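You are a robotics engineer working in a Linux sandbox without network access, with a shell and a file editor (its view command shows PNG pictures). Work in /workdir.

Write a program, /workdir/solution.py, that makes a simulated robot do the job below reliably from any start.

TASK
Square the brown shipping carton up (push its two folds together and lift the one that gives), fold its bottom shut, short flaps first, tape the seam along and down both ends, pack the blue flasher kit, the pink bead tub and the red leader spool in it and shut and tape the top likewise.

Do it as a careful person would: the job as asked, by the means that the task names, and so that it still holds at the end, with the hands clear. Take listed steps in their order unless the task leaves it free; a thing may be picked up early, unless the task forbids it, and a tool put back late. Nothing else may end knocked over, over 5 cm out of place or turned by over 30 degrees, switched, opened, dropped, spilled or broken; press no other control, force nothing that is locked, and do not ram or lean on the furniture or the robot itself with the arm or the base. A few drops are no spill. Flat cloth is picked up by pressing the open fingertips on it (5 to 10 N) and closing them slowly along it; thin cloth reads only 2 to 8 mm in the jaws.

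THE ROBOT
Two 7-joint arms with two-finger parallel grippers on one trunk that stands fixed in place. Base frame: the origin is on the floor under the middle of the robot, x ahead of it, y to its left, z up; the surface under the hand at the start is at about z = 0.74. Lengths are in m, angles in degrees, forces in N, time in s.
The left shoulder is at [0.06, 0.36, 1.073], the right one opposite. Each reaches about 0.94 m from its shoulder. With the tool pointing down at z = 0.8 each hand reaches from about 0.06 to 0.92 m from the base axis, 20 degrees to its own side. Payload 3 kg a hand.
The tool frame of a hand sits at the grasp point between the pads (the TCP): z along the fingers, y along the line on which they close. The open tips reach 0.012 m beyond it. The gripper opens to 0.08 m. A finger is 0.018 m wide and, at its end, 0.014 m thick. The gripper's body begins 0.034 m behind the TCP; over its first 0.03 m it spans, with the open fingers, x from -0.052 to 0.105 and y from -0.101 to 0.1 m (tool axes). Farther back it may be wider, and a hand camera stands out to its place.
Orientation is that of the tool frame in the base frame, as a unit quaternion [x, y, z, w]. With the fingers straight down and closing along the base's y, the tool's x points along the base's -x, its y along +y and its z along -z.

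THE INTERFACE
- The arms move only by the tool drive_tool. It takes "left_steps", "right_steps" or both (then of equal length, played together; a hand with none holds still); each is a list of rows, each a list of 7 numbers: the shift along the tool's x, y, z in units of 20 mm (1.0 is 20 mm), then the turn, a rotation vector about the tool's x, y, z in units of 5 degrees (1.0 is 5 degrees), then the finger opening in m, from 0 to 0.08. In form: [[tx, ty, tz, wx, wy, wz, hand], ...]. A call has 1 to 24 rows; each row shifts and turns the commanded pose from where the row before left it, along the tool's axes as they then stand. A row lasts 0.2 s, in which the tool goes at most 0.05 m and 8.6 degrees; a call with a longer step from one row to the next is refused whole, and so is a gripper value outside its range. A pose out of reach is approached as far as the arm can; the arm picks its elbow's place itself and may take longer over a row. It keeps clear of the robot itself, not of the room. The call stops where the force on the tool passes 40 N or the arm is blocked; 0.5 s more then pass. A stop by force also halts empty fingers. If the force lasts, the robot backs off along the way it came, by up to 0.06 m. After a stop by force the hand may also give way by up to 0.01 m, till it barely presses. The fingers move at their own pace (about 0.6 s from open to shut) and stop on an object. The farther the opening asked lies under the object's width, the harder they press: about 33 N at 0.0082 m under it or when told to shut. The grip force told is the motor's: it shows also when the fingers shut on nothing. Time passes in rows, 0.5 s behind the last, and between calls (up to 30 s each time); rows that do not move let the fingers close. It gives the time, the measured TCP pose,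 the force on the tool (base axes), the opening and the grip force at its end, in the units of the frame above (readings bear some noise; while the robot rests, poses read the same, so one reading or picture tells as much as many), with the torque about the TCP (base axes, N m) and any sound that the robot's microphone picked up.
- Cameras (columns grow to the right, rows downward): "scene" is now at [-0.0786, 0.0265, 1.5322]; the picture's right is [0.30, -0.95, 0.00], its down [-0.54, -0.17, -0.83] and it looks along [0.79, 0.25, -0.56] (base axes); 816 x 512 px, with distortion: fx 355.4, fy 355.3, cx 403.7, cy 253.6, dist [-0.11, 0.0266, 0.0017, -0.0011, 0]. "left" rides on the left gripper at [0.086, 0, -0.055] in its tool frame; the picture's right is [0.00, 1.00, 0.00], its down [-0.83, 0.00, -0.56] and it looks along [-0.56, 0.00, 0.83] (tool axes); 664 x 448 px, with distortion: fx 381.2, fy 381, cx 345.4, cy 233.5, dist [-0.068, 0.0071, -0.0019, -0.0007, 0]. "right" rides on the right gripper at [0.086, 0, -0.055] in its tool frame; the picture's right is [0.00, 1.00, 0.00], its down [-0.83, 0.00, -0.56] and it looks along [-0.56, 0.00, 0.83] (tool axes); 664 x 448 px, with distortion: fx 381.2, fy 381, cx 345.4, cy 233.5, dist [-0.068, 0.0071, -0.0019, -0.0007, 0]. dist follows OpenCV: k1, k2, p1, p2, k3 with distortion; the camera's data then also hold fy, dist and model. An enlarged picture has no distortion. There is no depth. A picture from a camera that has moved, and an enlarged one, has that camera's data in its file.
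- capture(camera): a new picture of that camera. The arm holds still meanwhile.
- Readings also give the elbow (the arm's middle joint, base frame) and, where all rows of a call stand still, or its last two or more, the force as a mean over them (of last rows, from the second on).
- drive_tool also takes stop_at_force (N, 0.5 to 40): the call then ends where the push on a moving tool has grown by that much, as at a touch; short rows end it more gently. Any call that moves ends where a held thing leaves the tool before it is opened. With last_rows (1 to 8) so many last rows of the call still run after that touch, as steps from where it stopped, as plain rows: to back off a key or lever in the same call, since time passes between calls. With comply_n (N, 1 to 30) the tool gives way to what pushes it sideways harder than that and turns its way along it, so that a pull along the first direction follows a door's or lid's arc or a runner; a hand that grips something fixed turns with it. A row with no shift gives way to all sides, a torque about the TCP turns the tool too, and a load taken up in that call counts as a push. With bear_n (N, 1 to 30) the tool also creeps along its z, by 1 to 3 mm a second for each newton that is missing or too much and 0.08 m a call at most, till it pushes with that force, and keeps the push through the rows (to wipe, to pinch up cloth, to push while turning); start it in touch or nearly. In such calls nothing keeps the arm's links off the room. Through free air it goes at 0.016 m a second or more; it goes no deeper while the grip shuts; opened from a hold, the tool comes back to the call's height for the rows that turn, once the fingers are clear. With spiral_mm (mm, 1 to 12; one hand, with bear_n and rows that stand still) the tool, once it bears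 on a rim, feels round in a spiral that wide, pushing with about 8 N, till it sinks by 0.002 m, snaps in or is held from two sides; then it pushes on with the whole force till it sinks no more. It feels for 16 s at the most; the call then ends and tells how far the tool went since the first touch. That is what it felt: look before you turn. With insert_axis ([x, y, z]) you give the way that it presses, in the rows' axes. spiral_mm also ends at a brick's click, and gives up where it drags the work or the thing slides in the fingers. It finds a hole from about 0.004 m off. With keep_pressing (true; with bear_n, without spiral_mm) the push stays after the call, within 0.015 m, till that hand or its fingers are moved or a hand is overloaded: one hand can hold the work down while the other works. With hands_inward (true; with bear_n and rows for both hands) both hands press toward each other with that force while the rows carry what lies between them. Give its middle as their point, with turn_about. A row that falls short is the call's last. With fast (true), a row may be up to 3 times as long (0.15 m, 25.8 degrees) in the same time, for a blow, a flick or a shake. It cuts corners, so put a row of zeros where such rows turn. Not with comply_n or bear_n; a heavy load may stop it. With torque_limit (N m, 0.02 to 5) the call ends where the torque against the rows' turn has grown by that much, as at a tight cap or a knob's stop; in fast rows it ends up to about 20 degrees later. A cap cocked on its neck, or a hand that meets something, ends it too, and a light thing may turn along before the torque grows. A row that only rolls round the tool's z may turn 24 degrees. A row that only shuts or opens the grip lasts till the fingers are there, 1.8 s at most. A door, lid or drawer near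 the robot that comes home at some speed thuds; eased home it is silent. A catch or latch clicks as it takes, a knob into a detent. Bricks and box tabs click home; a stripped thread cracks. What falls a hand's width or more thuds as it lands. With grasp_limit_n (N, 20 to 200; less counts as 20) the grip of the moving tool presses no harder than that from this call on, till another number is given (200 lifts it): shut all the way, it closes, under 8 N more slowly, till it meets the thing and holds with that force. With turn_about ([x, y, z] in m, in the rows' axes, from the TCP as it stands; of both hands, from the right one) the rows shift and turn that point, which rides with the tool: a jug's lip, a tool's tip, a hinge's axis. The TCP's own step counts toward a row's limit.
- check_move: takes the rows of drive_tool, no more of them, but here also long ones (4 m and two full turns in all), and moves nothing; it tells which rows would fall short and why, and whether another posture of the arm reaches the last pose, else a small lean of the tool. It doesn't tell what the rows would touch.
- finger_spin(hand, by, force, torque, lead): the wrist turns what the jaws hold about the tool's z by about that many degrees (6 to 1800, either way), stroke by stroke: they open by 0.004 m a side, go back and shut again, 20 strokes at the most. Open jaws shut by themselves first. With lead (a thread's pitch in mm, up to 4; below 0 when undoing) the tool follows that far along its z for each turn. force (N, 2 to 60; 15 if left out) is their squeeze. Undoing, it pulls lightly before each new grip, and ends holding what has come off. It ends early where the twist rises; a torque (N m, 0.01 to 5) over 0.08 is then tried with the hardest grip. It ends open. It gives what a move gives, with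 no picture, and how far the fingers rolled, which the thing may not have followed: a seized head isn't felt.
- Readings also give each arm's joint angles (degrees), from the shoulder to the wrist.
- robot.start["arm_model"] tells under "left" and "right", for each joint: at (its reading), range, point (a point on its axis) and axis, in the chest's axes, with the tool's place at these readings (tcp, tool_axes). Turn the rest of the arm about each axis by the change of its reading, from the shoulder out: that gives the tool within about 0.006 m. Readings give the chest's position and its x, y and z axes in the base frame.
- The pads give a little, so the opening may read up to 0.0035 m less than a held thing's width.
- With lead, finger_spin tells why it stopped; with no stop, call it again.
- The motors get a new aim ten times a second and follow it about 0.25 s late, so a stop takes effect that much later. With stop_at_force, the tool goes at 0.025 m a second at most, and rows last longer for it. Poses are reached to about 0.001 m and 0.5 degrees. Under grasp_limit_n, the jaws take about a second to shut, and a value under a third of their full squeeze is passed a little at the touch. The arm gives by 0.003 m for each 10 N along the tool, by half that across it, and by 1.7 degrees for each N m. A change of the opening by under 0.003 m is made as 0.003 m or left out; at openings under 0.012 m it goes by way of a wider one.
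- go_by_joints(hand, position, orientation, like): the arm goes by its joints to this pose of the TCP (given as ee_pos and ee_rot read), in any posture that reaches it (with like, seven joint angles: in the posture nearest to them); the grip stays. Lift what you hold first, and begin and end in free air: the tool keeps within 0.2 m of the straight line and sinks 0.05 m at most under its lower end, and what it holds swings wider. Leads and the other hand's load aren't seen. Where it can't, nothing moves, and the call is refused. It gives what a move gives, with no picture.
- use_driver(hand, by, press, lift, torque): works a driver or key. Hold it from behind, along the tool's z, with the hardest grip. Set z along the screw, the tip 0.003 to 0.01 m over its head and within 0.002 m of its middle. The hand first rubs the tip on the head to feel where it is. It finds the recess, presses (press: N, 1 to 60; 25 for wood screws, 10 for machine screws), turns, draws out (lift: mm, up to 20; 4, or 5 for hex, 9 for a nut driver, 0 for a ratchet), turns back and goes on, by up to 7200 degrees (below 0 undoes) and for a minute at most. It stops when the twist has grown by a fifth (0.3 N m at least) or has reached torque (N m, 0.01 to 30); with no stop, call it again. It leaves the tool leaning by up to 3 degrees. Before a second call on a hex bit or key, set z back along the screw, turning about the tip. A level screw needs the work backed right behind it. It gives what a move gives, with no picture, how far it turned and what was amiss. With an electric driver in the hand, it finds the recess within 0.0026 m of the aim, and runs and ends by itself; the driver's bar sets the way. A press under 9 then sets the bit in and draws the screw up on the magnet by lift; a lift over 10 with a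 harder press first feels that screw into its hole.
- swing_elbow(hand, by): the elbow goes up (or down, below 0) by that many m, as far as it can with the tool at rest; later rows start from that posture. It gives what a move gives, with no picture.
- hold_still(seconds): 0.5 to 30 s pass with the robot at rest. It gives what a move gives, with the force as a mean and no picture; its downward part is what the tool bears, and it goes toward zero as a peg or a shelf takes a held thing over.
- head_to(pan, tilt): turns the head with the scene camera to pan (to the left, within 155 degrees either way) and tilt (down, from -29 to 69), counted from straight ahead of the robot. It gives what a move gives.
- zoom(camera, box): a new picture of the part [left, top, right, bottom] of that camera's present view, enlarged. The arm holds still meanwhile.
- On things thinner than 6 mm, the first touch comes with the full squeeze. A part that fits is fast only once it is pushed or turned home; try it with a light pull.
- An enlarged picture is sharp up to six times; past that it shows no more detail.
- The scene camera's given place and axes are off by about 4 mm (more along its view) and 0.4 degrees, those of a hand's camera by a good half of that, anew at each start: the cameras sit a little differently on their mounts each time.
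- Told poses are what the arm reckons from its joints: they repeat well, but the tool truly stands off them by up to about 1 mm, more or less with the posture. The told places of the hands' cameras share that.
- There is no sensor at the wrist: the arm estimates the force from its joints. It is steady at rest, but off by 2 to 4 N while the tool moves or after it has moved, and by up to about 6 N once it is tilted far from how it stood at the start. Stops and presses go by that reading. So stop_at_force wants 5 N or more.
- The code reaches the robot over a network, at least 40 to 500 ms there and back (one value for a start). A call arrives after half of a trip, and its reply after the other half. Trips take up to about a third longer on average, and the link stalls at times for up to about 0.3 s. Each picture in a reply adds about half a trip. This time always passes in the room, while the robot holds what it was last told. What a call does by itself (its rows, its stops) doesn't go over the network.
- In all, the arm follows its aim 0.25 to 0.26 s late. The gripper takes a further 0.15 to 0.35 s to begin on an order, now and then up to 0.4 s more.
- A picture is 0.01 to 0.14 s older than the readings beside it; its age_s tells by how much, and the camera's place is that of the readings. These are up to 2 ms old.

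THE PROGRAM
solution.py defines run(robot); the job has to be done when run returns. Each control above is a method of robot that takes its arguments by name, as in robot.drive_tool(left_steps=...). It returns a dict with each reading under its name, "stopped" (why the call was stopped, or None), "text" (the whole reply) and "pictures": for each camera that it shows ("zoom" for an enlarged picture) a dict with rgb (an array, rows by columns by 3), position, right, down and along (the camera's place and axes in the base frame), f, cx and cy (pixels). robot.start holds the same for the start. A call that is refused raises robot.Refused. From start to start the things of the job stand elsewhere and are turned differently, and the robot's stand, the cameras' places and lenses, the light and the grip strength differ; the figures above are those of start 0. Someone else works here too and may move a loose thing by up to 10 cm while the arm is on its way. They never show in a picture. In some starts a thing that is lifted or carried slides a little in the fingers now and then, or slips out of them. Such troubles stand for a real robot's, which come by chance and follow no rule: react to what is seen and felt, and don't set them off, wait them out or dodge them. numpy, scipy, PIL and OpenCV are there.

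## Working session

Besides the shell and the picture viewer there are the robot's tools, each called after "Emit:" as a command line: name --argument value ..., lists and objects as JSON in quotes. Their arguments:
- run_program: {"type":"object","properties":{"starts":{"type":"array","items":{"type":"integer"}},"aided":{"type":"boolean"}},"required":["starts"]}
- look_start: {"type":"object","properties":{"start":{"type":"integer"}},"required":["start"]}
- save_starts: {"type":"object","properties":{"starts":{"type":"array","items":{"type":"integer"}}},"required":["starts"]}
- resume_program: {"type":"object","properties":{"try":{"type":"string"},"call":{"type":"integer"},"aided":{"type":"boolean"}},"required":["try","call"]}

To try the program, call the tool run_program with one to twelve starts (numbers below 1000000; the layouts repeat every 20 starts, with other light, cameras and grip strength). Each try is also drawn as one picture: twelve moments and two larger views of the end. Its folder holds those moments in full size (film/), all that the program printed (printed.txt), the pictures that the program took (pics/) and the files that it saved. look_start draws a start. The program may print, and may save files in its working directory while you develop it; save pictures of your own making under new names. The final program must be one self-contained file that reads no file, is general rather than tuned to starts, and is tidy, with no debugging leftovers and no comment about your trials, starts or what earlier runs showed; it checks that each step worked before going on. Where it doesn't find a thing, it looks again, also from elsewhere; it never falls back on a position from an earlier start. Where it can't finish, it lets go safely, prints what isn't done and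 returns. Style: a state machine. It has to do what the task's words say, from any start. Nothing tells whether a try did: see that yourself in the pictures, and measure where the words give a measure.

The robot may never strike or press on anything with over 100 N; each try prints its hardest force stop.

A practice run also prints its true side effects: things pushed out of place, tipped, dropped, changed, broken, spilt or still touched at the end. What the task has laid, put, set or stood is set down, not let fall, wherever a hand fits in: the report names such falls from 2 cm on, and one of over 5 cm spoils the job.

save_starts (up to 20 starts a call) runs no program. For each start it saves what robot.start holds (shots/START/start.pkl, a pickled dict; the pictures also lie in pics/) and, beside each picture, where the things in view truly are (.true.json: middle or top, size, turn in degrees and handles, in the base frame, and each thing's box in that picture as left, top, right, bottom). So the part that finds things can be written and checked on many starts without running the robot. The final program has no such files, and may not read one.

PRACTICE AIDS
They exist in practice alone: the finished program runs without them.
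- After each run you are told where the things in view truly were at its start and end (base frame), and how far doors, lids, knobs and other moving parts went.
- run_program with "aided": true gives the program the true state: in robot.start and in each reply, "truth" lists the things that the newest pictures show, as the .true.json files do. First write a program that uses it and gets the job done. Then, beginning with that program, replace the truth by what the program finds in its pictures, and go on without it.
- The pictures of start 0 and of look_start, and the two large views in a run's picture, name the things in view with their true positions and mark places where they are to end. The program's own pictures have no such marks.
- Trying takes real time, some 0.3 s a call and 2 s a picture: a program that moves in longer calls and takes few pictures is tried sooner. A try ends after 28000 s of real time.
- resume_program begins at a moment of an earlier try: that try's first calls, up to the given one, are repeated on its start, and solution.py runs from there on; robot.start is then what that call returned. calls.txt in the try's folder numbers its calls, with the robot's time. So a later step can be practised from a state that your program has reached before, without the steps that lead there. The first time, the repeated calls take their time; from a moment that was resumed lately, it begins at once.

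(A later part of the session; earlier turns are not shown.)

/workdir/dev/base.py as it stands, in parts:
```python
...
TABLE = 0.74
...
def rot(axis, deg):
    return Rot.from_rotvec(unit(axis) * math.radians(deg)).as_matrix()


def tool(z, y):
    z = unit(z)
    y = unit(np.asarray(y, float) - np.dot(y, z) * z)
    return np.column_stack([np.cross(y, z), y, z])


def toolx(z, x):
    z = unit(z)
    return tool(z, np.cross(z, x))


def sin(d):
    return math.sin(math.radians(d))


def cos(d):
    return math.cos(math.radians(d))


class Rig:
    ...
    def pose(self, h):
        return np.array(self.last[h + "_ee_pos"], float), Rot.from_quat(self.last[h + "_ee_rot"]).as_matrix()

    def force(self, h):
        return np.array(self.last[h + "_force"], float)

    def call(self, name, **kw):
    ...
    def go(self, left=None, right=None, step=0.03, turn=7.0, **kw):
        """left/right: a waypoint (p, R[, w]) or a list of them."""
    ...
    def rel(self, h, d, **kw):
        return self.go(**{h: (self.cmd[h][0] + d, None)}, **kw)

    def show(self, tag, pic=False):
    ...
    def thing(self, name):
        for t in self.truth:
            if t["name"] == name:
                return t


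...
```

```bash
cd /workdir; ls; ls dev runs; cat dev/base.py; cat dev/sq.py; cat dev/e1.py
```

```text
dev
pics
runs
shots
solution.py
start0
dev:
base.py
e1.py
kin.py
meas.py
mont.py
sq.py

runs:
002_start0
003_start0
004_start0
005_start0
006_start0
007_start0
008_start0
009_start0
009_start13
009_start3
009_start8
import math
import numpy as np
import cv2
from scipy.spatial.transform import Rotation as Rot, Slerp

X, Y, Z = np.eye(3)
np.set_printoptions(precision=4, suppress=True, linewidth=200)
TABLE = 0.74


def unit(v):
    v = np.asarray(v, float)
    return v / np.linalg.norm(v)


def rot(axis, deg):
    return Rot.from_rotvec(unit(axis) * math.radians(deg)).as_matrix()


def tool(z, y):
    z = unit(z)
    y = unit(np.asarray(y, float) - np.dot(y, z) * z)
    return np.column_stack([np.cross(y, z), y, z])


def toolx(z, x):
    z = unit(z)
    return tool(z, np.cross(z, x))


def sin(d):
    return math.sin(math.radians(d))


def cos(d):
    return math.cos(math.radians(d))


class Rig:
    def __init__(self, robot):
        self.robot = robot
        self.last = robot.start
        if "left_ee_pos" not in self.last:
            self.last = robot.hold_still(seconds=0.5)
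        self.n = 0
        self.truth = robot.start.get("truth", [])
        self.width = {}
        for h in ("left", "right"):
            self.width[h] = float(self.last[h + "_gripper_width"])
            if self.last[h + "_grip_force"] > 5:
                self.width[h] = 0.0
        self.cmd = {h: self.pose(h) for h in ("left", "right")}

    def pose(self, h):
        return np.array(self.last[h + "_ee_pos"], float), Rot.from_quat(self.last[h + "_ee_rot"]).as_matrix()

    def force(self, h):
        return np.array(self.last[h + "_force"], float)

    def call(self, name, **kw):
        r = getattr(self.robot, name)(**kw)
        self.n += 1
        if "left_ee_pos" in r:
            self.last = r
        if r.get("truth"):
            self.truth = r["truth"]
        return r

    def go(self, left=None, right=None, step=0.03, turn=7.0, **kw):
        """left/right: a waypoint (p, R[, w]) or a list of them."""
        goals = {h: (g if isinstance(g, list) else [g]) for h, g in (("left", left), ("right", right)) if g is not None}
        m = max(len(g) for g in goals.values())
        cur = {h: self.cmd[h] for h in goals}
        rows = {h: [] for h in goals}
        for k in range(m):
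            n = 1
            st = {}
            for h, gl in goals.items():
                g = gl[min(k, len(gl) - 1)]
                p0, R0 = cur[h]
                p1 = p0 if g[0] is None else np.asarray(g[0], float)
                R1 = R0 if g[1] is None else g[1]
                w = self.width[h] if len(g) < 3 else g[2]
                rv = Rot.from_matrix(R0.T @ R1).as_rotvec()
                n = max(n, math.ceil(np.linalg.norm(p1 - p0) / step), math.ceil(np.degrees(np.linalg.norm(rv)) / turn))
                st[h] = (p0, R0, p1, rv, w)
                self.width[h] = w
                cur[h] = (p1, R1)
            for h, (p0, R0, p1, rv, w) in st.items():
                for i in range(n):
                    R = R0 @ Rot.from_rotvec(rv * i / n).as_matrix()
                    rows[h].append([*(R.T @ (p1 - p0) / n / 0.02), *(np.degrees(rv) / n / 5), w])
        n = len(next(iter(rows.values())))
        for k in range(0, n, 24):
            r = self.call("drive_tool", **{h + "_steps": [[float(a) for a in q] for q in v[k:k + 24]] for h, v in rows.items()}, **kw)
            if r["stopped"]:
                print("  stopped:", r["stopped"])
                for h in goals:
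                    self.cmd[h] = self.pose(h)
                break
        else:
            self.cmd.update(cur)
            for h, (p, R) in cur.items():
                q, S = self.pose(h)
                e, a = np.linalg.norm(p - q), np.degrees(Rot.from_matrix(R.T @ S).magnitude())
                if e > 0.004 or a > 2.5:
                    print("  off:", h, q - p, round(a, 1), self.last[h + "_joint angles"])
        return r

    def rel(self, h, d, **kw):
        return self.go(**{h: (self.cmd[h][0] + d, None)}, **kw)

    def show(self, tag, pic=False):
        if pic:
            r = self.call("capture", camera="scene")
        s = []
        for t in sorted(self.truth, key=lambda t: t["name"]):
            if "now" in t:
                s.append("".join(w[0] for w in t["name"].split()[3:]) + "=%.0f" % t["now"])
            elif t["name"] == "brown shipping carton":
                s.append("C%s y%.0f t%.0f" % (t["centre"], t["yaw"], t["tilt"]))
        print(f"[{self.n}] {tag}: FL {self.force('left')} FR {self.force('right')} |", " ".join(s))

    def thing(self, name):
        for t in self.truth:
            if t["name"] == name:
                return t


CAM_P = np.array([0.086, 0, -0.055])
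CAM_A = np.array([-0.5633, 0, 0.8263])


def aim(target, along, right, dist):
    """Tool pose that puts the hand camera dist from target, looking along `along`."""
    a = unit(along)
    r = unit(np.asarray(right, float) - np.dot(right, a) * a)
    C = np.column_stack([r, np.cross(a, r), a])
    Ct = np.column_stack([Y, np.cross(CAM_A, Y), CAM_A])
    R = C @ Ct.T
    return np.asarray(target) - a * dist - R @ CAM_P, R


def save(name, r, cam):
    cv2.imwrite(name + ".png", r["pictures"][cam]["rgb"][:, :, ::-1])


def square1(g):
    c = g.thing('brown shipping carton')
    O = np.array([*c['centre'][:2], TABLE]); u = -rot(Z, c['yaw'])@X; w = np.cross(u, Z)
    g.call('head_to', pan=-6, tilt=48)
    RR = toolx(-Z, -u)
    tip = np.array([-0.009,0,0.012]); heel=np.array([0.009,0,0.012])
    def L(a, z, t=0):
        R = toolx(-Z*cos(t)-u*sin(t), u)
        return (O + (a+0.018)*u + z*Z - R@heel, R, 0.04)
    def R(a, z): return (O + a*u + z*Z - RR@tip, RR, 0.04)
    def st(tag, pic=False):
        g.show(tag,pic)
        print('     L', np.array([u,w,Z])@(g.pose('left')[0]+g.pose('left')[1]@tip-O), 'R', np.array([u,w,Z])@(g.pose('right')[0]+g.pose('right')[1]@tip-O))
    g.go(left=[L(0.119,0.15),L(0.119,0.01)], right=[R(-0.272,0.15),R(-0.272,0.01)])
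    g.go(left=L(0.119,0.000), right=R(-0.272,0.001),step=0.004)
    g.go(left=L(0.107,0.0),right=R(-0.257,0.001), step=0.003); st('sq',True)
    def arc(a):
        e=min(a/45,1)*0.003
        return R(-0.257 + (0.15+e)*(-cos(a))+0.15*cos(2), 0.001+(0.15+e)*sin(a)-0.15*sin(2))
    def left(a):
        return L(0.107,0,np.clip(a-40,0,18))
    a0=2
    for a in (12,25,40,55,68):
        bs=np.linspace(a0,a,7)[1:]
        g.go(right=[arc(b) for b in bs], left=[left(b) for b in bs]); a0=a
        st(f'arc{a}', a in (25,68))
    g.go(right=[arc(b) for b in np.linspace(68,32,8)[1:]])
    st('back')
    g.rel('right', -0.01*u+0.06*Z)
    st('released')
    return O,u,w

def nest(O,u,w,th,press,push=0,t=30,gap=0.03):
    zt=-Z*cos(t)+u*sin(t); R=tool(zt,u); m=R[:,1]
    top=0.0015+0.15*sin(th)+0.002
    P=O-0.11*u+0.0015*Z
    s=-u*cos(th)+Z*sin(th); n=-u*sin(th)-Z*cos(th)
    zl=top-gap*sin(t)
    k=(zl-0.0015-0.002*n[2])/sin(th)
    Lw=P+k*s+0.002*n
    return (Lw-0.012*zt+m*gap/2-press*s-push*n,R,gap)

def run(robot):
    g = Rig(robot)
    O,u,w=square1(g)
    th=g.thing('brown shipping carton left wall')['now']
    c=g.thing('brown shipping carton'); O=np.array([*c['centre'][:2], TABLE])
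    p,R,_=nest(O,u,w,th,0,-0.02)
    g.go(right=[(p+0.05*Z-0.01*u,R,0.03),(p+0.012*Z-0.01*u,R)])
    g.show('pre',True)
    g.go(right=[nest(O,u,w,b,-0.002) for b in np.linspace(th,68,8)])
    g.show('n68')
    g.go(right=nest(O,u,w,68,0.004)); g.show('press',True)
    g.rel('left',0.12*Z+0.08*u); g.show('left gone')
    for tgt in (90,105,115,125):
        g.go(right=[nest(O,u,w,b,0.004) for b in np.linspace(th if tgt>90 else 68,tgt,8)[1:]])
        g.show(f'n{tgt}')
        g.go(right=[nest(O,u,w,b,-0.004) for b in np.linspace(tgt,tgt-35,8)])
        g.show('rel',tgt==125)
        th=tgt-35

def run(robot):
    g = Rig(robot)
    g.call('head_to', pan=0, tilt=50)
    D = tool(-Z, Y)
    g.go(left=([0.45, 0.30, 1.1], D), right=([0.45, -0.35, 1.1], D))
    g.show('start',True)
    c = g.thing('brown shipping carton inside')
    u = -rot(Z, c['yaw'])@X; w = np.cross(u, Z)
    O = np.array([*c['top'][:2], TABLE])+0.0445*w
    RR = toolx(-Z, -u)
    tip = np.array([-0.009,0,0.012]); heel=np.array([0.009,0,0.012])
    def L(a, z, t=0):
        R = toolx(-Z*cos(t)-u*sin(t), u)
        return (O + (a+0.018)*u + z*Z - R@heel, R, 0.04)
    def R(a, z): return (O + a*u + z*Z - RR@tip, RR, 0.04)
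    def st(tag, pic=False):
        if pic: g.call('capture',camera='scene')
        a,b=[np.array([u,Z])@(g.pose(h)[0]+g.pose(h)[1]@tip-O) for h in ('left','right')]
        lw=g.thing('brown shipping carton left wall'); bw=g.thing('brown shipping carton back wall')
        print(tag,'F %.1f'%((g.force('left')-g.force('right'))@u/2),a,b,'d %.4f'%(a[0]-b[0]),lw and lw['now'], bw and bw['centre'][2])
        return lw['now']
    g.go(left=[L(0.119,0.15),L(0.119,0.01)], right=[R(-0.272,0.15),R(-0.272,0.01)])
    g.go(left=L(0.119,0.000), right=R(-0.272,0.001),step=0.004)
    for i,e in enumerate((0.003,0.005,0.007,0.009,0.011,0.013)):
        g.go(left=L(0.11-e,0.0),right=R(-0.26+e,0.001), step=0.003); st('sq',i==0)
        for z in (0.005,0.010,0.015):
            g.go(right=R(-0.26+e,0.001+z), step=0.002); th=st('  up')
        if th>4: break
        g.go(right=R(-0.26+e,0.001), step=0.004)
```

```bash
cd /workdir; cat dev/kin.py; cat dev/meas.py; cat dev/mont.py; cat shots/0/pics/000_scene.true.json | head -c 6000
```

```text
import pickle, sys
sys.path.insert(0,'/workdir/dev')
from base import *
S=pickle.load(open('/workdir/shots/0/start.pkl','rb'))
CH=np.array([0,0,1.0731])
def rodr(a,t):
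    K=np.array([[0,-a[2],a[1]],[a[2],0,-a[0]],[-a[1],a[0],0]])
    return np.eye(3)+math.sin(t)*K+(1-math.cos(t))*K@K
class Arm:
    def __init__(s,h):
        m=S['arm_model'][h]; s.at=np.array(m['at']); s.rng=np.array(m['range']); s.pt=np.array(m['point'])+CH
        s.ax=np.array([unit(a) for a in m['axis']]); s.tcp=np.array(m['tcp'])+CH; s.R0=np.array(m['tool_axes']).T
    def fk(s,q):
        R=np.eye(3);t=np.zeros(3);P=[];A=[]
        for i in range(7):
            P.append(R@s.pt[i]+t);A.append(R@s.ax[i])
            r=rodr(s.ax[i],math.radians(q[i]-s.at[i]))
            t=t+R@(s.pt[i]-r@s.pt[i]);R=R@r
        return R@s.tcp+t,R@s.R0,np.array(P),np.array(A)
    def ik(s,p,R,q0,it=60,centre=0.05):
        q=np.array(q0,float); mid=s.rng.mean(1); half=(s.rng[:,1]-s.rng[:,0])/2
        for k in range(it):
            x,Rx,P,A=s.fk(q)
            e=np.r_[p-x,0.3*Rot.from_matrix(R@Rx.T).as_rotvec()]
            J=np.vstack([np.cross(A,x-P).T,0.3*A.T])
            Ji=J.T@np.linalg.inv(J@J.T+1e-4*np.eye(6))
            g=-((q-mid)/half)**5*centre*10 if k<it-6 else np.zeros(7)
            d=Ji@e+(np.eye(7)-Ji@J)@g
            n=np.abs(d).max()
            if n>0.3:d*=0.3/n
            q=np.clip(q+np.degrees(d),s.rng[:,0],s.rng[:,1])
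        x,Rx,P,A=s.fk(q)
        return q,np.linalg.norm(p-x),np.degrees(Rot.from_matrix(R@Rx.T).magnitude()),P
    def follow(s,poses,q0,verbose=True,n=6):
        q=np.array(q0,float);out=[]
        for p,R,*_ in poses:
            x,Rx,_,_=s.fk(q); rv=Rot.from_matrix(R@Rx.T).as_rotvec(); worst=999
            for k in range(1,n+1):
                q,e,a,P=s.ik(x+(p-x)*k/n,Rot.from_rotvec(rv*k/n).as_matrix()@Rx,q,it=14)
                worst=min(worst,np.minimum(q-s.rng[:,0],s.rng[:,1]-q).min())
            if verbose: print(np.round(p,3),np.round(q).astype(int),'err %.4f %.1f margin %.0f'%(e,a,worst),'elbow',np.round(P[3],2),'wrist',np.round(P[5],2))
            out.append((q,e,a,worst))
        return out
LA,RA=Arm('left'),Arm('right')
import json, numpy as np, cv2
def cam(f):
    c=json.load(open(f)); 
    for k in ('position','right','down','along'): c[k]=np.array(c[k])
    return c
def ray(c,u,v):
    if 'dist' in c:
        K=np.array([[c['f'],0,c['cx']],[0,c['fy'],c['cy']],[0,0,1]])
        x,y=cv2.undistortPoints(np.array([[[u,v]]],float),K,np.array(c['dist']))[0,0]
    else: x,y=(u-c['cx'])/c['f'],(v-c['cy'])/c['f']
    return c['along']+x*c['right']+y*c['down']
def bp(c,u,v,z):
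    d=ray(c,u,v); return c['position']+d*(z-c['position'][2])/d[2]
def tri(*obs):
    A=np.zeros((3,3));b=np.zeros(3)
    for c,u,v in obs:
        d=ray(c,u,v);d/=np.linalg.norm(d);M=np.eye(3)-np.outer(d,d);A+=M;b+=M@c['position']
    return np.linalg.solve(A,b)
import sys,cv2,numpy as np
out=sys.argv[1]; cols=int(sys.argv[2]); fs=sys.argv[3:]
ims=[cv2.imread(f) for f in fs]
h=max(i.shape[0] for i in ims); w=max(i.shape[1] for i in ims)
t=[]
for f,i in zip(fs,ims):
    a=np.zeros((h,w,3),np.uint8); a[:i.shape[0],:i.shape[1]]=i
    cv2.putText(a,f.split('/')[-1],(5,15),0,0.5,(0,255,255),1); t.append(a)
while len(t)%cols: t.append(np.zeros((h,w,3),np.uint8))
cv2.imwrite(out,np.vstack([np.hstack(t[k:k+cols]) for k in range(0,len(t),cols)]))
{"time_s": 0.0, "things": [{"name": "brown shipping carton", "centre": [0.587, -0.047, 0.742], "size": [0.22, 0.101, 0.004], "yaw": -85.0, "tilt": 0, "foot_top_z": [0.74, 0.743]}, {"name": "blue flasher kit", "centre": [0.748, 0.19, 0.755], "size": [0.12, 0.05, 0.03], "yaw": 27.0, "tilt": 0, "foot_top_z": [0.74, 0.77], "box": [422, 292, 447, 326]}, {"name": "brown shipping carton inside", "top": [0.543, -0.051, 0.818], "size": [0.208, 0.138], "yaw": -85.0}, {"name": "pink bead tub", "centre": [0.622, 0.13, 0.757], "size": [0.052, 0.052, 0.034], "yaw": -90.0, "tilt": 0, "foot_top_z": [0.74, 0.774], "box": [435, 330, 454, 351]}, {"name": "red leader spool", "centre": [0.499, 0.186, 0.756], "size": [0.056, 0.056, 0.032], "yaw": -101.0, "tilt": 0, "foot_top_z": [0.74, 0.772], "box": [403, 358, 424, 383]}, {"name": "brown shipping carton back wall", "centre": [0.6, -0.196, 0.751], "moves": "turns", "axis": [-1.0, -0.09, 0.0], "pivot": [0.61, -0.306, 0.749], "now": 178.0, "shut_open": [90.0, 0.0], "box": [518, 351, 610, 401]}, {"name": "brown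 shipping carton back bottom flap", "centre": [0.512, -0.204, 0.751], "handles": [[0.485, -0.242, 0.751]], "moves": "turns", "axis": [0.09, -1.0, 0.0], "pivot": [0.55, -0.201, 0.751], "now": 0.0, "shut_open": [90.0, 0.0], "box": [520, 381, 615, 429]}, {"name": "brown shipping carton back top flap", "centre": [0.689, -0.189, 0.751], "handles": [[0.718, -0.186, 0.751]], "moves": "turns", "axis": [-0.09, 1.0, 0.0], "pivot": [0.651, -0.192, 0.751], "now": 0.0, "shut_open": [90.0, 0.0], "box": [518, 332, 599, 368]}, {"name": "brown shipping carton front bottom flap", "centre": [0.499, -0.055, 0.742], "handles": [[0.466, -0.022, 0.742]], "moves": "turns", "axis": [-0.09, 1.0, 0.0], "pivot": [0.537, -0.051, 0.742], "now": 0.0, "shut_open": [90.0, 0.0], "box": [460, 385, 550, 419]}, {"name": "brown shipping carton left wall", "centre": [0.584, -0.012, 0.748], "moves": "turns", "axis": [-1.0, -0.09, 0.0], "pivot": [0.591, -0.087, 0.749], "now": 2.0, "shut_open": [90.0, 0.0], "box": [462, 346, 521, 384]}, {"name": "brown shipping carton left bottom flap", "centre": [0.5, -0.019, 0.748], "handles": [[0.472, -0.046, 0.749]], "moves": "turns", "axis": [0.09, -1.0, 0.03], "pivot": [0.538, -0.016, 0.748], "now": 0.0, "shut_open": [90.0, 0.0], "box": [461, 374, 521, 410]}, {"name": "brown shipping carton front top flap", "centre": [0.676, -0.039, 0.742], "handles": [[0.706, -0.037, 0.742]], "moves": "turns", "axis": [0.09, -1.0, 0.0], "pivot": [0.638, -0.043, 0.742], "now": 0.0, "shut_open": [90.0, 0.0], "box": [466, 336, 521, 355]}, {"name": "brown shipping carton left top flap", "centre": [0.669, -0.005, 0.748], "handles": [[0.699, -0.002, 0.748]], "moves": "turns", "axis": [-0.09, 1.0, -0.03], "pivot": [0.631, -0.008, 0.748], "now": 0.0, "shut_open": [90.0, 0.0], "box": [466, 328, 518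, 355]}, {"name": "red tape gun", "centre": [0.625, -0.404, 0.769], "size": [0.307, 0.125, 0.058], "yaw": 8.0, "tilt": 0, "foot_top_z": [0.74, 0.798], "handles": [[0.534, -0.434, 0.769]], "box": [608, 331, 683, 443]}, {"name": "carton leaflet", "centre": [0.955, -0.16, 0.873], "size": [0.42, 0.193, 0.265], "yaw": -99.0, "tilt": 0, "foot_top_z": [0.74, 1.005], "box": [480, 205, 619, 332]}]}
```

View /workdir/start0/pics/000_scene.png

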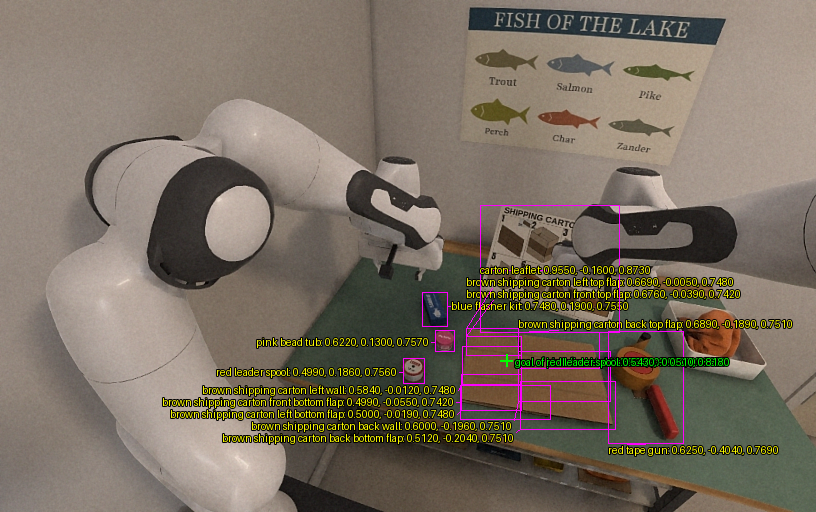

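```bash
cd /workdir; ls runs/002_start0/pics runs/003_start0/pics pics | head -80
```

```text
pics:
m.jpg
ov0.jpg
ov12.jpg
ov18.jpg
ov6.jpg

runs/002_start0/pics:
000_left.json
000_left.png
000_right.json
000_right.png
000_scene.json
000_scene.png
003_scene.json
003_scene.png
004_zoom.json
004_zoom.png
006_right.json
006_right.png
009_right.json
009_right.png
011_right.json
011_right.png
014_right.json
014_right.png
017_right.json
017_right.png
019_right.json
019_right.png

runs/003_start0/pics:
000_left.json
000_left.png
000_right.json
000_right.png
000_scene.json
000_scene.png
005_zoom.json
005_zoom.png
007_zoom.json
007_zoom.png
010_zoom.json
010_zoom.png
012_zoom.json
012_zoom.png
016_zoom.json
016_zoom.png
```

```bash
cd /workdir; python dev/mont.py pics/m.jpg 2 runs/002_start0/pics/004_zoom.png runs/003_start0/pics/005_zoom.png runs/003_start0/pics/007_zoom.png runs/003_start0/pics/010_zoom.png runs/003_start0/pics/012_zoom.png runs/003_start0/pics/016_zoom.png
```

```text
(no output)
```

View /workdir/pics/m.jpg

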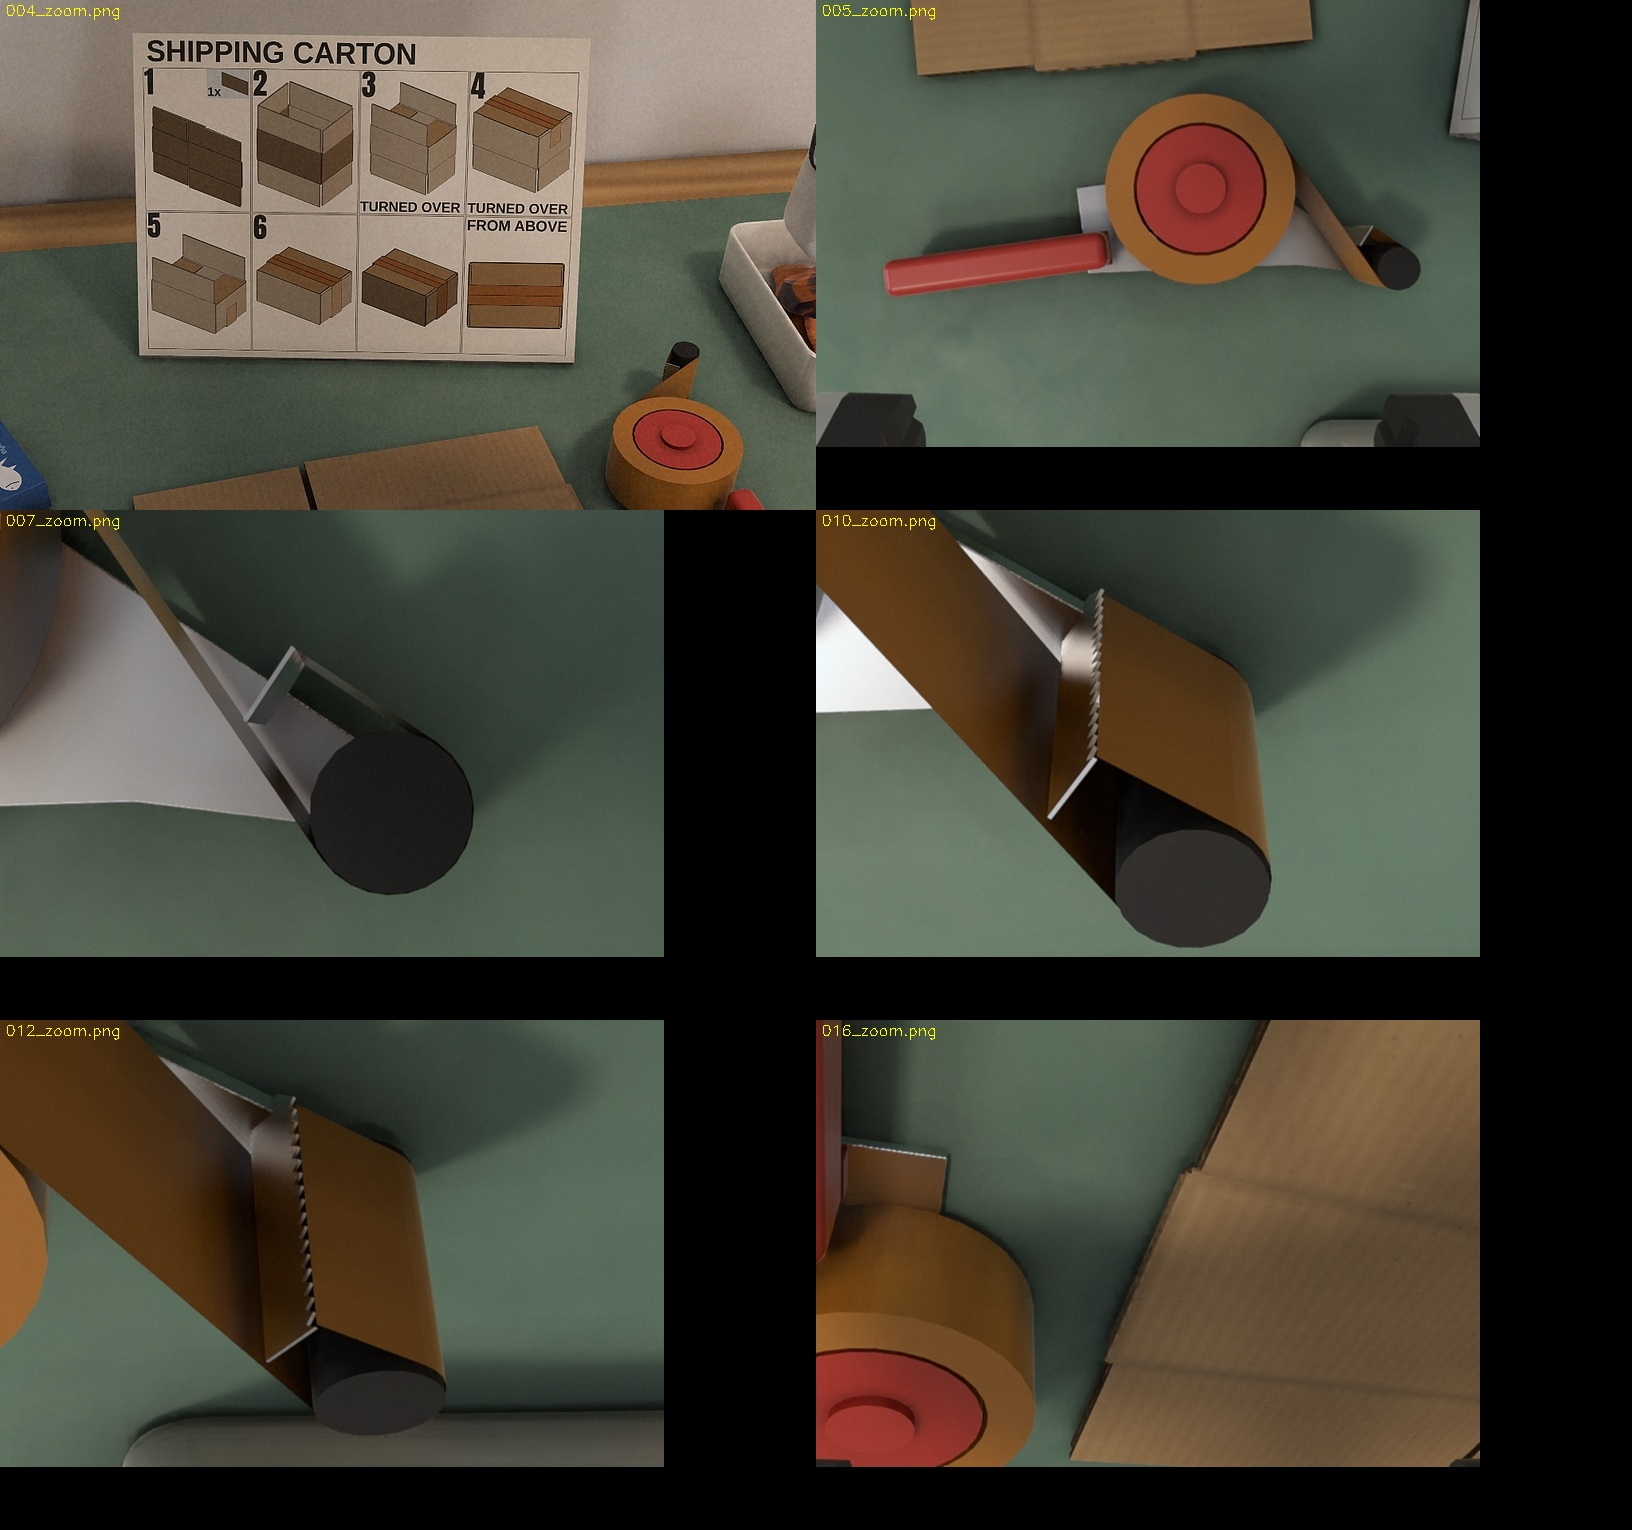

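```bash
cd /workdir; sed -i 's/self.width\[h\] = float(self.last\[h + "_gripper_width"\])/self.width[h] = min(0.08, float(self.last[h + "_gripper_width"]))/' dev/base.py
cat > dev/s1.py <<'EOF'

def nest(O,u,w,th,press,push=0,t=30,gap=0.03):
    zt=-Z*cos(t)+u*sin(t); R=tool(zt,u); m=R[:,1]
    top=0.0015+0.15*sin(th)+0.002
    P=O-0.11*u+0.0015*Z
    s=-u*cos(th)+Z*sin(th); n=-u*sin(th)-Z*cos(th)
    zl=top-gap*sin(t)
    k=(zl-0.0015-0.002*n[2])/sin(th)
    Lw=P+k*s+0.002*n
    return (Lw-0.012*zt+m*gap/2-press*s-push*n,R,gap)

def square1(g):
    g.call('head_to', pan=0, tilt=50)
    D = tool(-Z, Y)
    g.go(left=([0.45, 0.30, 1.1], D), right=([0.45, -0.35, 1.1], D))
    g.show('start',True)
    c = g.thing('brown shipping carton inside')
    u = -rot(Z, c['yaw'])@X; w = np.cross(u, Z)
    O = np.array([*c['top'][:2], TABLE])+0.0445*w
    RR = toolx(-Z, -u)
    tip = np.array([-0.009,0,0.012]); heel=np.array([0.009,0,0.012])
    def L(a, z, t=0):
        R = toolx(-Z*cos(t)-u*sin(t), u)
        return (O + (a+0.018)*u + z*Z - R@heel, R, 0.04)
    def R(a, z): return (O + a*u + z*Z - RR@tip, RR, 0.04)
    def st(tag, pic=False):
        if pic: g.call('capture',camera='scene')
        a,b=[np.array([u,Z])@(g.pose(h)[0]+g.pose(h)[1]@tip-O) for h in ('left','right')]
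        lw=g.thing('brown shipping carton left wall')
        print(g.n,tag,'F %.1f'%((g.force('left')-g.force('right'))@u/2),'Fz %.1f %.1f'%(g.force('left')[2],g.force('right')[2]),a,b,'d %.4f'%np.linalg.norm(a-b),lw and lw['now'])
    g.go(left=[L(0.119,0.15),L(0.119,0.01)], right=[R(-0.268,0.15),R(-0.268,0.01)])
    g.go(left=L(0.119,0.000), right=R(-0.268,0.001),step=0.004)
    e=0.011
    g.go(left=L(0.11-e,0.0),right=R(-0.26+e,0.001), step=0.003); st('sq',True)
    g.go(right=R(-0.26+e,0.016), step=0.002); st('up')
    def ee(a): return np.interp(a,[8,25],[0.011,0.005])
    def arc(a):
        return R(-0.11-0.15*cos(a)+ee(a), 0.001+0.153*sin(a)-0.15*sin(2))
    def left(a):
        return L(0.11-ee(a),0,np.clip(a-40,0,18))
    a0=8
    for a in (15,25,40,55,68):
        bs=np.linspace(a0,a,7)[1:]
        g.go(right=[arc(b) for b in bs], left=[left(b) for b in bs]); a0=a
        st(f'arc{a}', a in (25,68))
    g.go(right=[arc(b) for b in np.linspace(68,30,8)[1:]])
    st('back')
    g.rel('right', -0.01*u+0.06*Z)
    st('released',True)
    return O,u,w

def run(robot):
    g = Rig(robot)
    O,u,w=square1(g)
    th=g.thing('brown shipping carton left wall')['now']
    c=g.thing('brown shipping carton'); print(c)
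    p,R,_=nest(O,u,w,th,0,-0.02)
    g.go(right=[(p+0.05*Z-0.01*u,R,0.03),(p+0.012*Z-0.01*u,R)])
    g.show('pre',True)
    g.go(right=[nest(O,u,w,b,-0.002) for b in np.linspace(th,68,8)])
    g.show('n68')
    g.go(right=nest(O,u,w,68,0.004)); g.show('press',True)
    g.rel('left',0.12*Z+0.08*u); g.show('left gone')
    th=68
    for tgt in (90,105,115,125):
        g.go(right=[nest(O,u,w,b,0.004) for b in np.linspace(th,tgt,8)[1:]])
        g.show(f'n{tgt}')
        g.go(right=[nest(O,u,w,b,-0.004) for b in np.linspace(tgt,tgt-35,8)])
        g.show('rel',tgt==125)
        th=tgt-35
EOF
cat dev/base.py dev/s1.py > solution.py
```

```text
(no output)
```

Emit:
run_program --starts '[0]' --aided true

```text
start 0: the program ran to its end; ended at 63 s after 33 calls; force stops 1, the hardest at 84 N; side effects: none; picture: runs/010_start0/film.png
truly, at the start (base frame, m): brown shipping carton middle [0.587, -0.047, 0.742], turned -85.0 degrees; blue flasher kit middle [0.748, 0.19, 0.755], turned 27.0 degrees; brown shipping carton inside top [0.543, -0.051, 0.818], turned -85.0 degrees; pink bead tub middle [0.622, 0.13, 0.757], turned -90.0 degrees; red leader spool middle [0.499, 0.186, 0.756], turned -101.0 degrees; brown shipping carton back wall middle [0.6, -0.196, 0.751], turned to 178.0 degrees (shut 90.0, open 0.0); brown shipping carton back bottom flap middle [0.512, -0.204, 0.751], turned to 0.0 degrees (shut 90.0, open 0.0); brown shipping carton back top flap middle [0.689, -0.189, 0.751], turned to 0.0 degrees (shut 90.0, open 0.0); brown shipping carton front bottom flap middle [0.499, -0.055, 0.742], turned to 0.0 degrees (shut 90.0, open 0.0); brown shipping carton left wall middle [0.584, -0.012, 0.748], turned to 2.0 degrees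 (shut 90.0, open 0.0); brown shipping carton left bottom flap middle [0.5, -0.019, 0.748], turned to 0.0 degrees (shut 90.0, open 0.0); brown shipping carton front top flap middle [0.676, -0.039, 0.742], turned to 0.0 degrees (shut 90.0, open 0.0); brown shipping carton left top flap middle [0.669, -0.005, 0.748], turned to 0.0 degrees (shut 90.0, open 0.0); red tape gun middle [0.625, -0.404, 0.769], turned 8.0 degrees; carton leaflet middle [0.955, -0.16, 0.873], turned -99.0 degrees
truly, at the end (base frame, m): brown shipping carton middle [0.588, -0.051, 0.742], turned -85.0 degrees; blue flasher kit middle [0.748, 0.19, 0.755], turned 27.0 degrees; brown shipping carton inside top [0.543, -0.055, 0.818], turned -85.0 degrees; pink bead tub middle [0.622, 0.13, 0.757], turned -90.0 degrees; red leader spool middle [0.499, 0.186, 0.756], turned -101.0 degrees; brown shipping carton back wall middle [0.601, -0.196, 0.783], turned to 165.6 degrees (shut 90.0, open 0.0); brown shipping carton back bottom flap middle [0.512, -0.204, 0.783], turned to 0.0 degrees (shut 90.0, open 0.0); brown shipping carton back top flap middle [0.689, -0.188, 0.783], turned to 0.0 degrees (shut 90.0, open 0.0); brown shipping carton right bottom flap middle [0.519, -0.241, 0.76], turned to -0.0 degrees (shut 90.0, open 0.0); brown shipping carton left wall middle [0.584, -0.013, 0.764], turned to 14.4 degrees (shut 90.0, open 0.0); brown shipping carton front bottom flap middle [0.499, -0.059, 0.742], turned to 0.0 degrees (shut 90.0, open 0.0); brown shipping carton front top flap middle [0.676, -0.043, 0.742], turned to 0.0 degrees (shut 90.0, open 0.0); brown shipping carton left bottom flap middle [0.5, -0.021, 0.764], turned to 0.0 degrees (shut 90.0, open 0.0); brown shipping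 carton left top flap middle [0.669, -0.006, 0.764], turned to 0.0 degrees (shut 90.0, open 0.0); red tape gun middle [0.624, -0.403, 0.769], turned 6.0 degrees; carton leaflet middle [0.955, -0.16, 0.873], turned -99.0 degrees
truly, parts that move: brown shipping carton back wall turns from 90 (shut) to 0 (open) degrees: 178 at the start, 106.8 to 178 on the way, 165.6 at the end; brown shipping carton back bottom flap turns from 90 (shut) to 0 (open) degrees: 0 at the start, 0 to 0 on the way, 0 at the end; brown shipping carton back top flap turns from 90 (shut) to 0 (open) degrees: 0 at the start, 0 to 0 on the way, 0 at the end; brown shipping carton front bottom flap turns from 90 (shut) to 0 (open) degrees: 0 at the start, 0 to 0 on the way, 0 at the end; brown shipping carton left wall turns from 90 (shut) to 0 (open) degrees: 2 at the start, 2 to 73.2 on the way, 14.4 at the end; brown shipping carton left bottom flap turns from 90 (shut) to 0 (open) degrees: 0 at the start, 0 to 0 on the way, 0 at the end; brown shipping carton front top flap turns from 90 (shut) to 0 (open) degrees: 0 at the start, 0 to 0 on the way, 0 at the end; brown shipping carton left top flap turns from 90 (shut) to 0 (open) degrees: 0 at the start, 0 to 0 on the way, 0 at the end
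9, 26.0, -8.1, 126.2, 6.8, 27.9, -93.3]
11 arc25 F 10.5 Fz 1.7 0.5 [0.1086 0.0006] [-0.2453  0.0624] d 0.3593 28.0
12 arc40 F 8.0 Fz 1.6 3.5 [0.1086 0.0006] [-0.2229  0.0964] d 0.3451 43.9
13 arc55 F 4.6 Fz 0.5 0.1 [0.1063 0.005 ] [-0.1923  0.1223] d 0.3208 61.2
15 arc68 F 7.4 Fz 1.8 -2.0 [0.1069 0.0068] [-0.1633  0.1386] d 0.3006 73.2
16 back F 3.5 Fz 1.4 0.5 [0.1064 0.006 ] [-0.2365  0.073 ] d 0.3494 36.8
18 released F 1.0 Fz -0.4 -1.4 [0.1053 0.006 ] [-0.2459  0.1328] d 0.3734 24.6
{'name': 'brown shipping carton', 'centre': [0.587, -0.053, 0.742], 'size': [0.22, 0.101, 0.004], 'yaw': -85.0, 'tilt': 0, 'foot_top_z': [0.74, 0.743]}
  stopped: stopped in row 16 (right hand): the force on the tool passed its limit at 84 N (the readings are from after the stop); the commanded pose is now the measured one
[20] pre: FL [ 1.1  1.3 -0.5] FR [-0.9  1.7 -0.3] | C[0.588, -0.051, 0.742] y-85 t0 bbf=0 btf=0 bw=166 fbf=0 ftf=0 lbf=0 ltf=0 lw=14 rbf=-0
[21] n68: FL [ 1.   0.9 -0.8] FR [-1.1 -1.8 -0.7] | C[0.588, -0.051, 0.742] y-85 t0 bbf=0 btf=0 bw=166 fbf=0 ftf=0 lbf=0 ltf=0 lw=14 rbf=-0
[23] press: FL [ 1.   0.9 -0.8] FR [-1.   0.8 -0.4] | C[0.588, -0.051, 0.742] y-85 t0 bbf=0 btf=0 bw=166 fbf=0 ftf=0 lbf=0 ltf=0 lw=14 rbf=-0
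[24] left gone: FL [ 1.8  1.4 -0.3] FR [-1.2  0.7  0.4] | C[0.588, -0.051, 0.742] y-85 t0 bbf=0 btf=0 bw=166 fbf=0 ftf=0 lbf=0 ltf=0 lw=14 rbf=-0
[25] n90: FL [1.5 1.6 0. ] FR [-0.6 -0.1  0.3] | C[0.588, -0.051, 0.742] y-85 t0 bbf=0 btf=0 bw=166 fbf=0 ftf=0 lbf=0 ltf=0 lw=14 rbf=-0
[26] rel: FL [ 1.2  1.6 -0.3] FR [ 0.6  1.7 -0.5] | C[0.588, -0.051, 0.742] y-85 t0 bbf=0 btf=0 bw=166 fbf=0 ftf=0 lbf=0 ltf=0 lw=14 rbf=-0
[27] n105: FL [ 1.4  1.3 -0.1] FR [-1.3 -1.6  0. ] | C[0.588, -0.051, 0.742] y-85 t0 bbf=0 btf=0 bw=166 fbf=0 ftf=0 lbf=0 ltf=0 lw=14 rbf=-0
[28] rel: FL [ 1.6  1.3 -0.3] FR [-1.7 -0.8 -0.8] | C[0.588, -0.051, 0.742] y-85 t0 bbf=0 btf=0 bw=166 fbf=0 ftf=0 lbf=0 ltf=0 lw=14 rbf=-0
[29] n115: FL [ 1.4  1.3 -0.6] FR [ 0.   0.1 -1.7] | C[0.588, -0.051, 0.742] y-85 t0 bbf=0 btf=0 bw=166 fbf=0 ftf=0 lbf=0 ltf=0 lw=14 rbf=-0
[30] rel: FL [ 1.1  1.8 -0.4] FR [0.7 0.4 0.4] | C[0.588, -0.051, 0.742] y-85 t0 bbf=0 btf=0 bw=166 fbf=0 ftf=0 lbf=0 ltf=0 lw=14 rbf=-0
[31] n125: FL [ 1.   2.1 -0.7] FR [-0.8 -1.9 -0.3] | C[0.588, -0.051, 0.742] y-85 t0 bbf=0 btf=0 bw=166 fbf=0 ftf=0 lbf=0 ltf=0 lw=14 rbf=-0
[33] rel: FL [ 1.1  2.  -0.6] FR [-0.3  1.1 -1.6] | C[0.588, -0.051, 0.742] y-85 t0 bbf=0 btf=0 bw=166 fbf=0 ftf=0 lbf=0 ltf=0 lw=14 rbf=-0
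```

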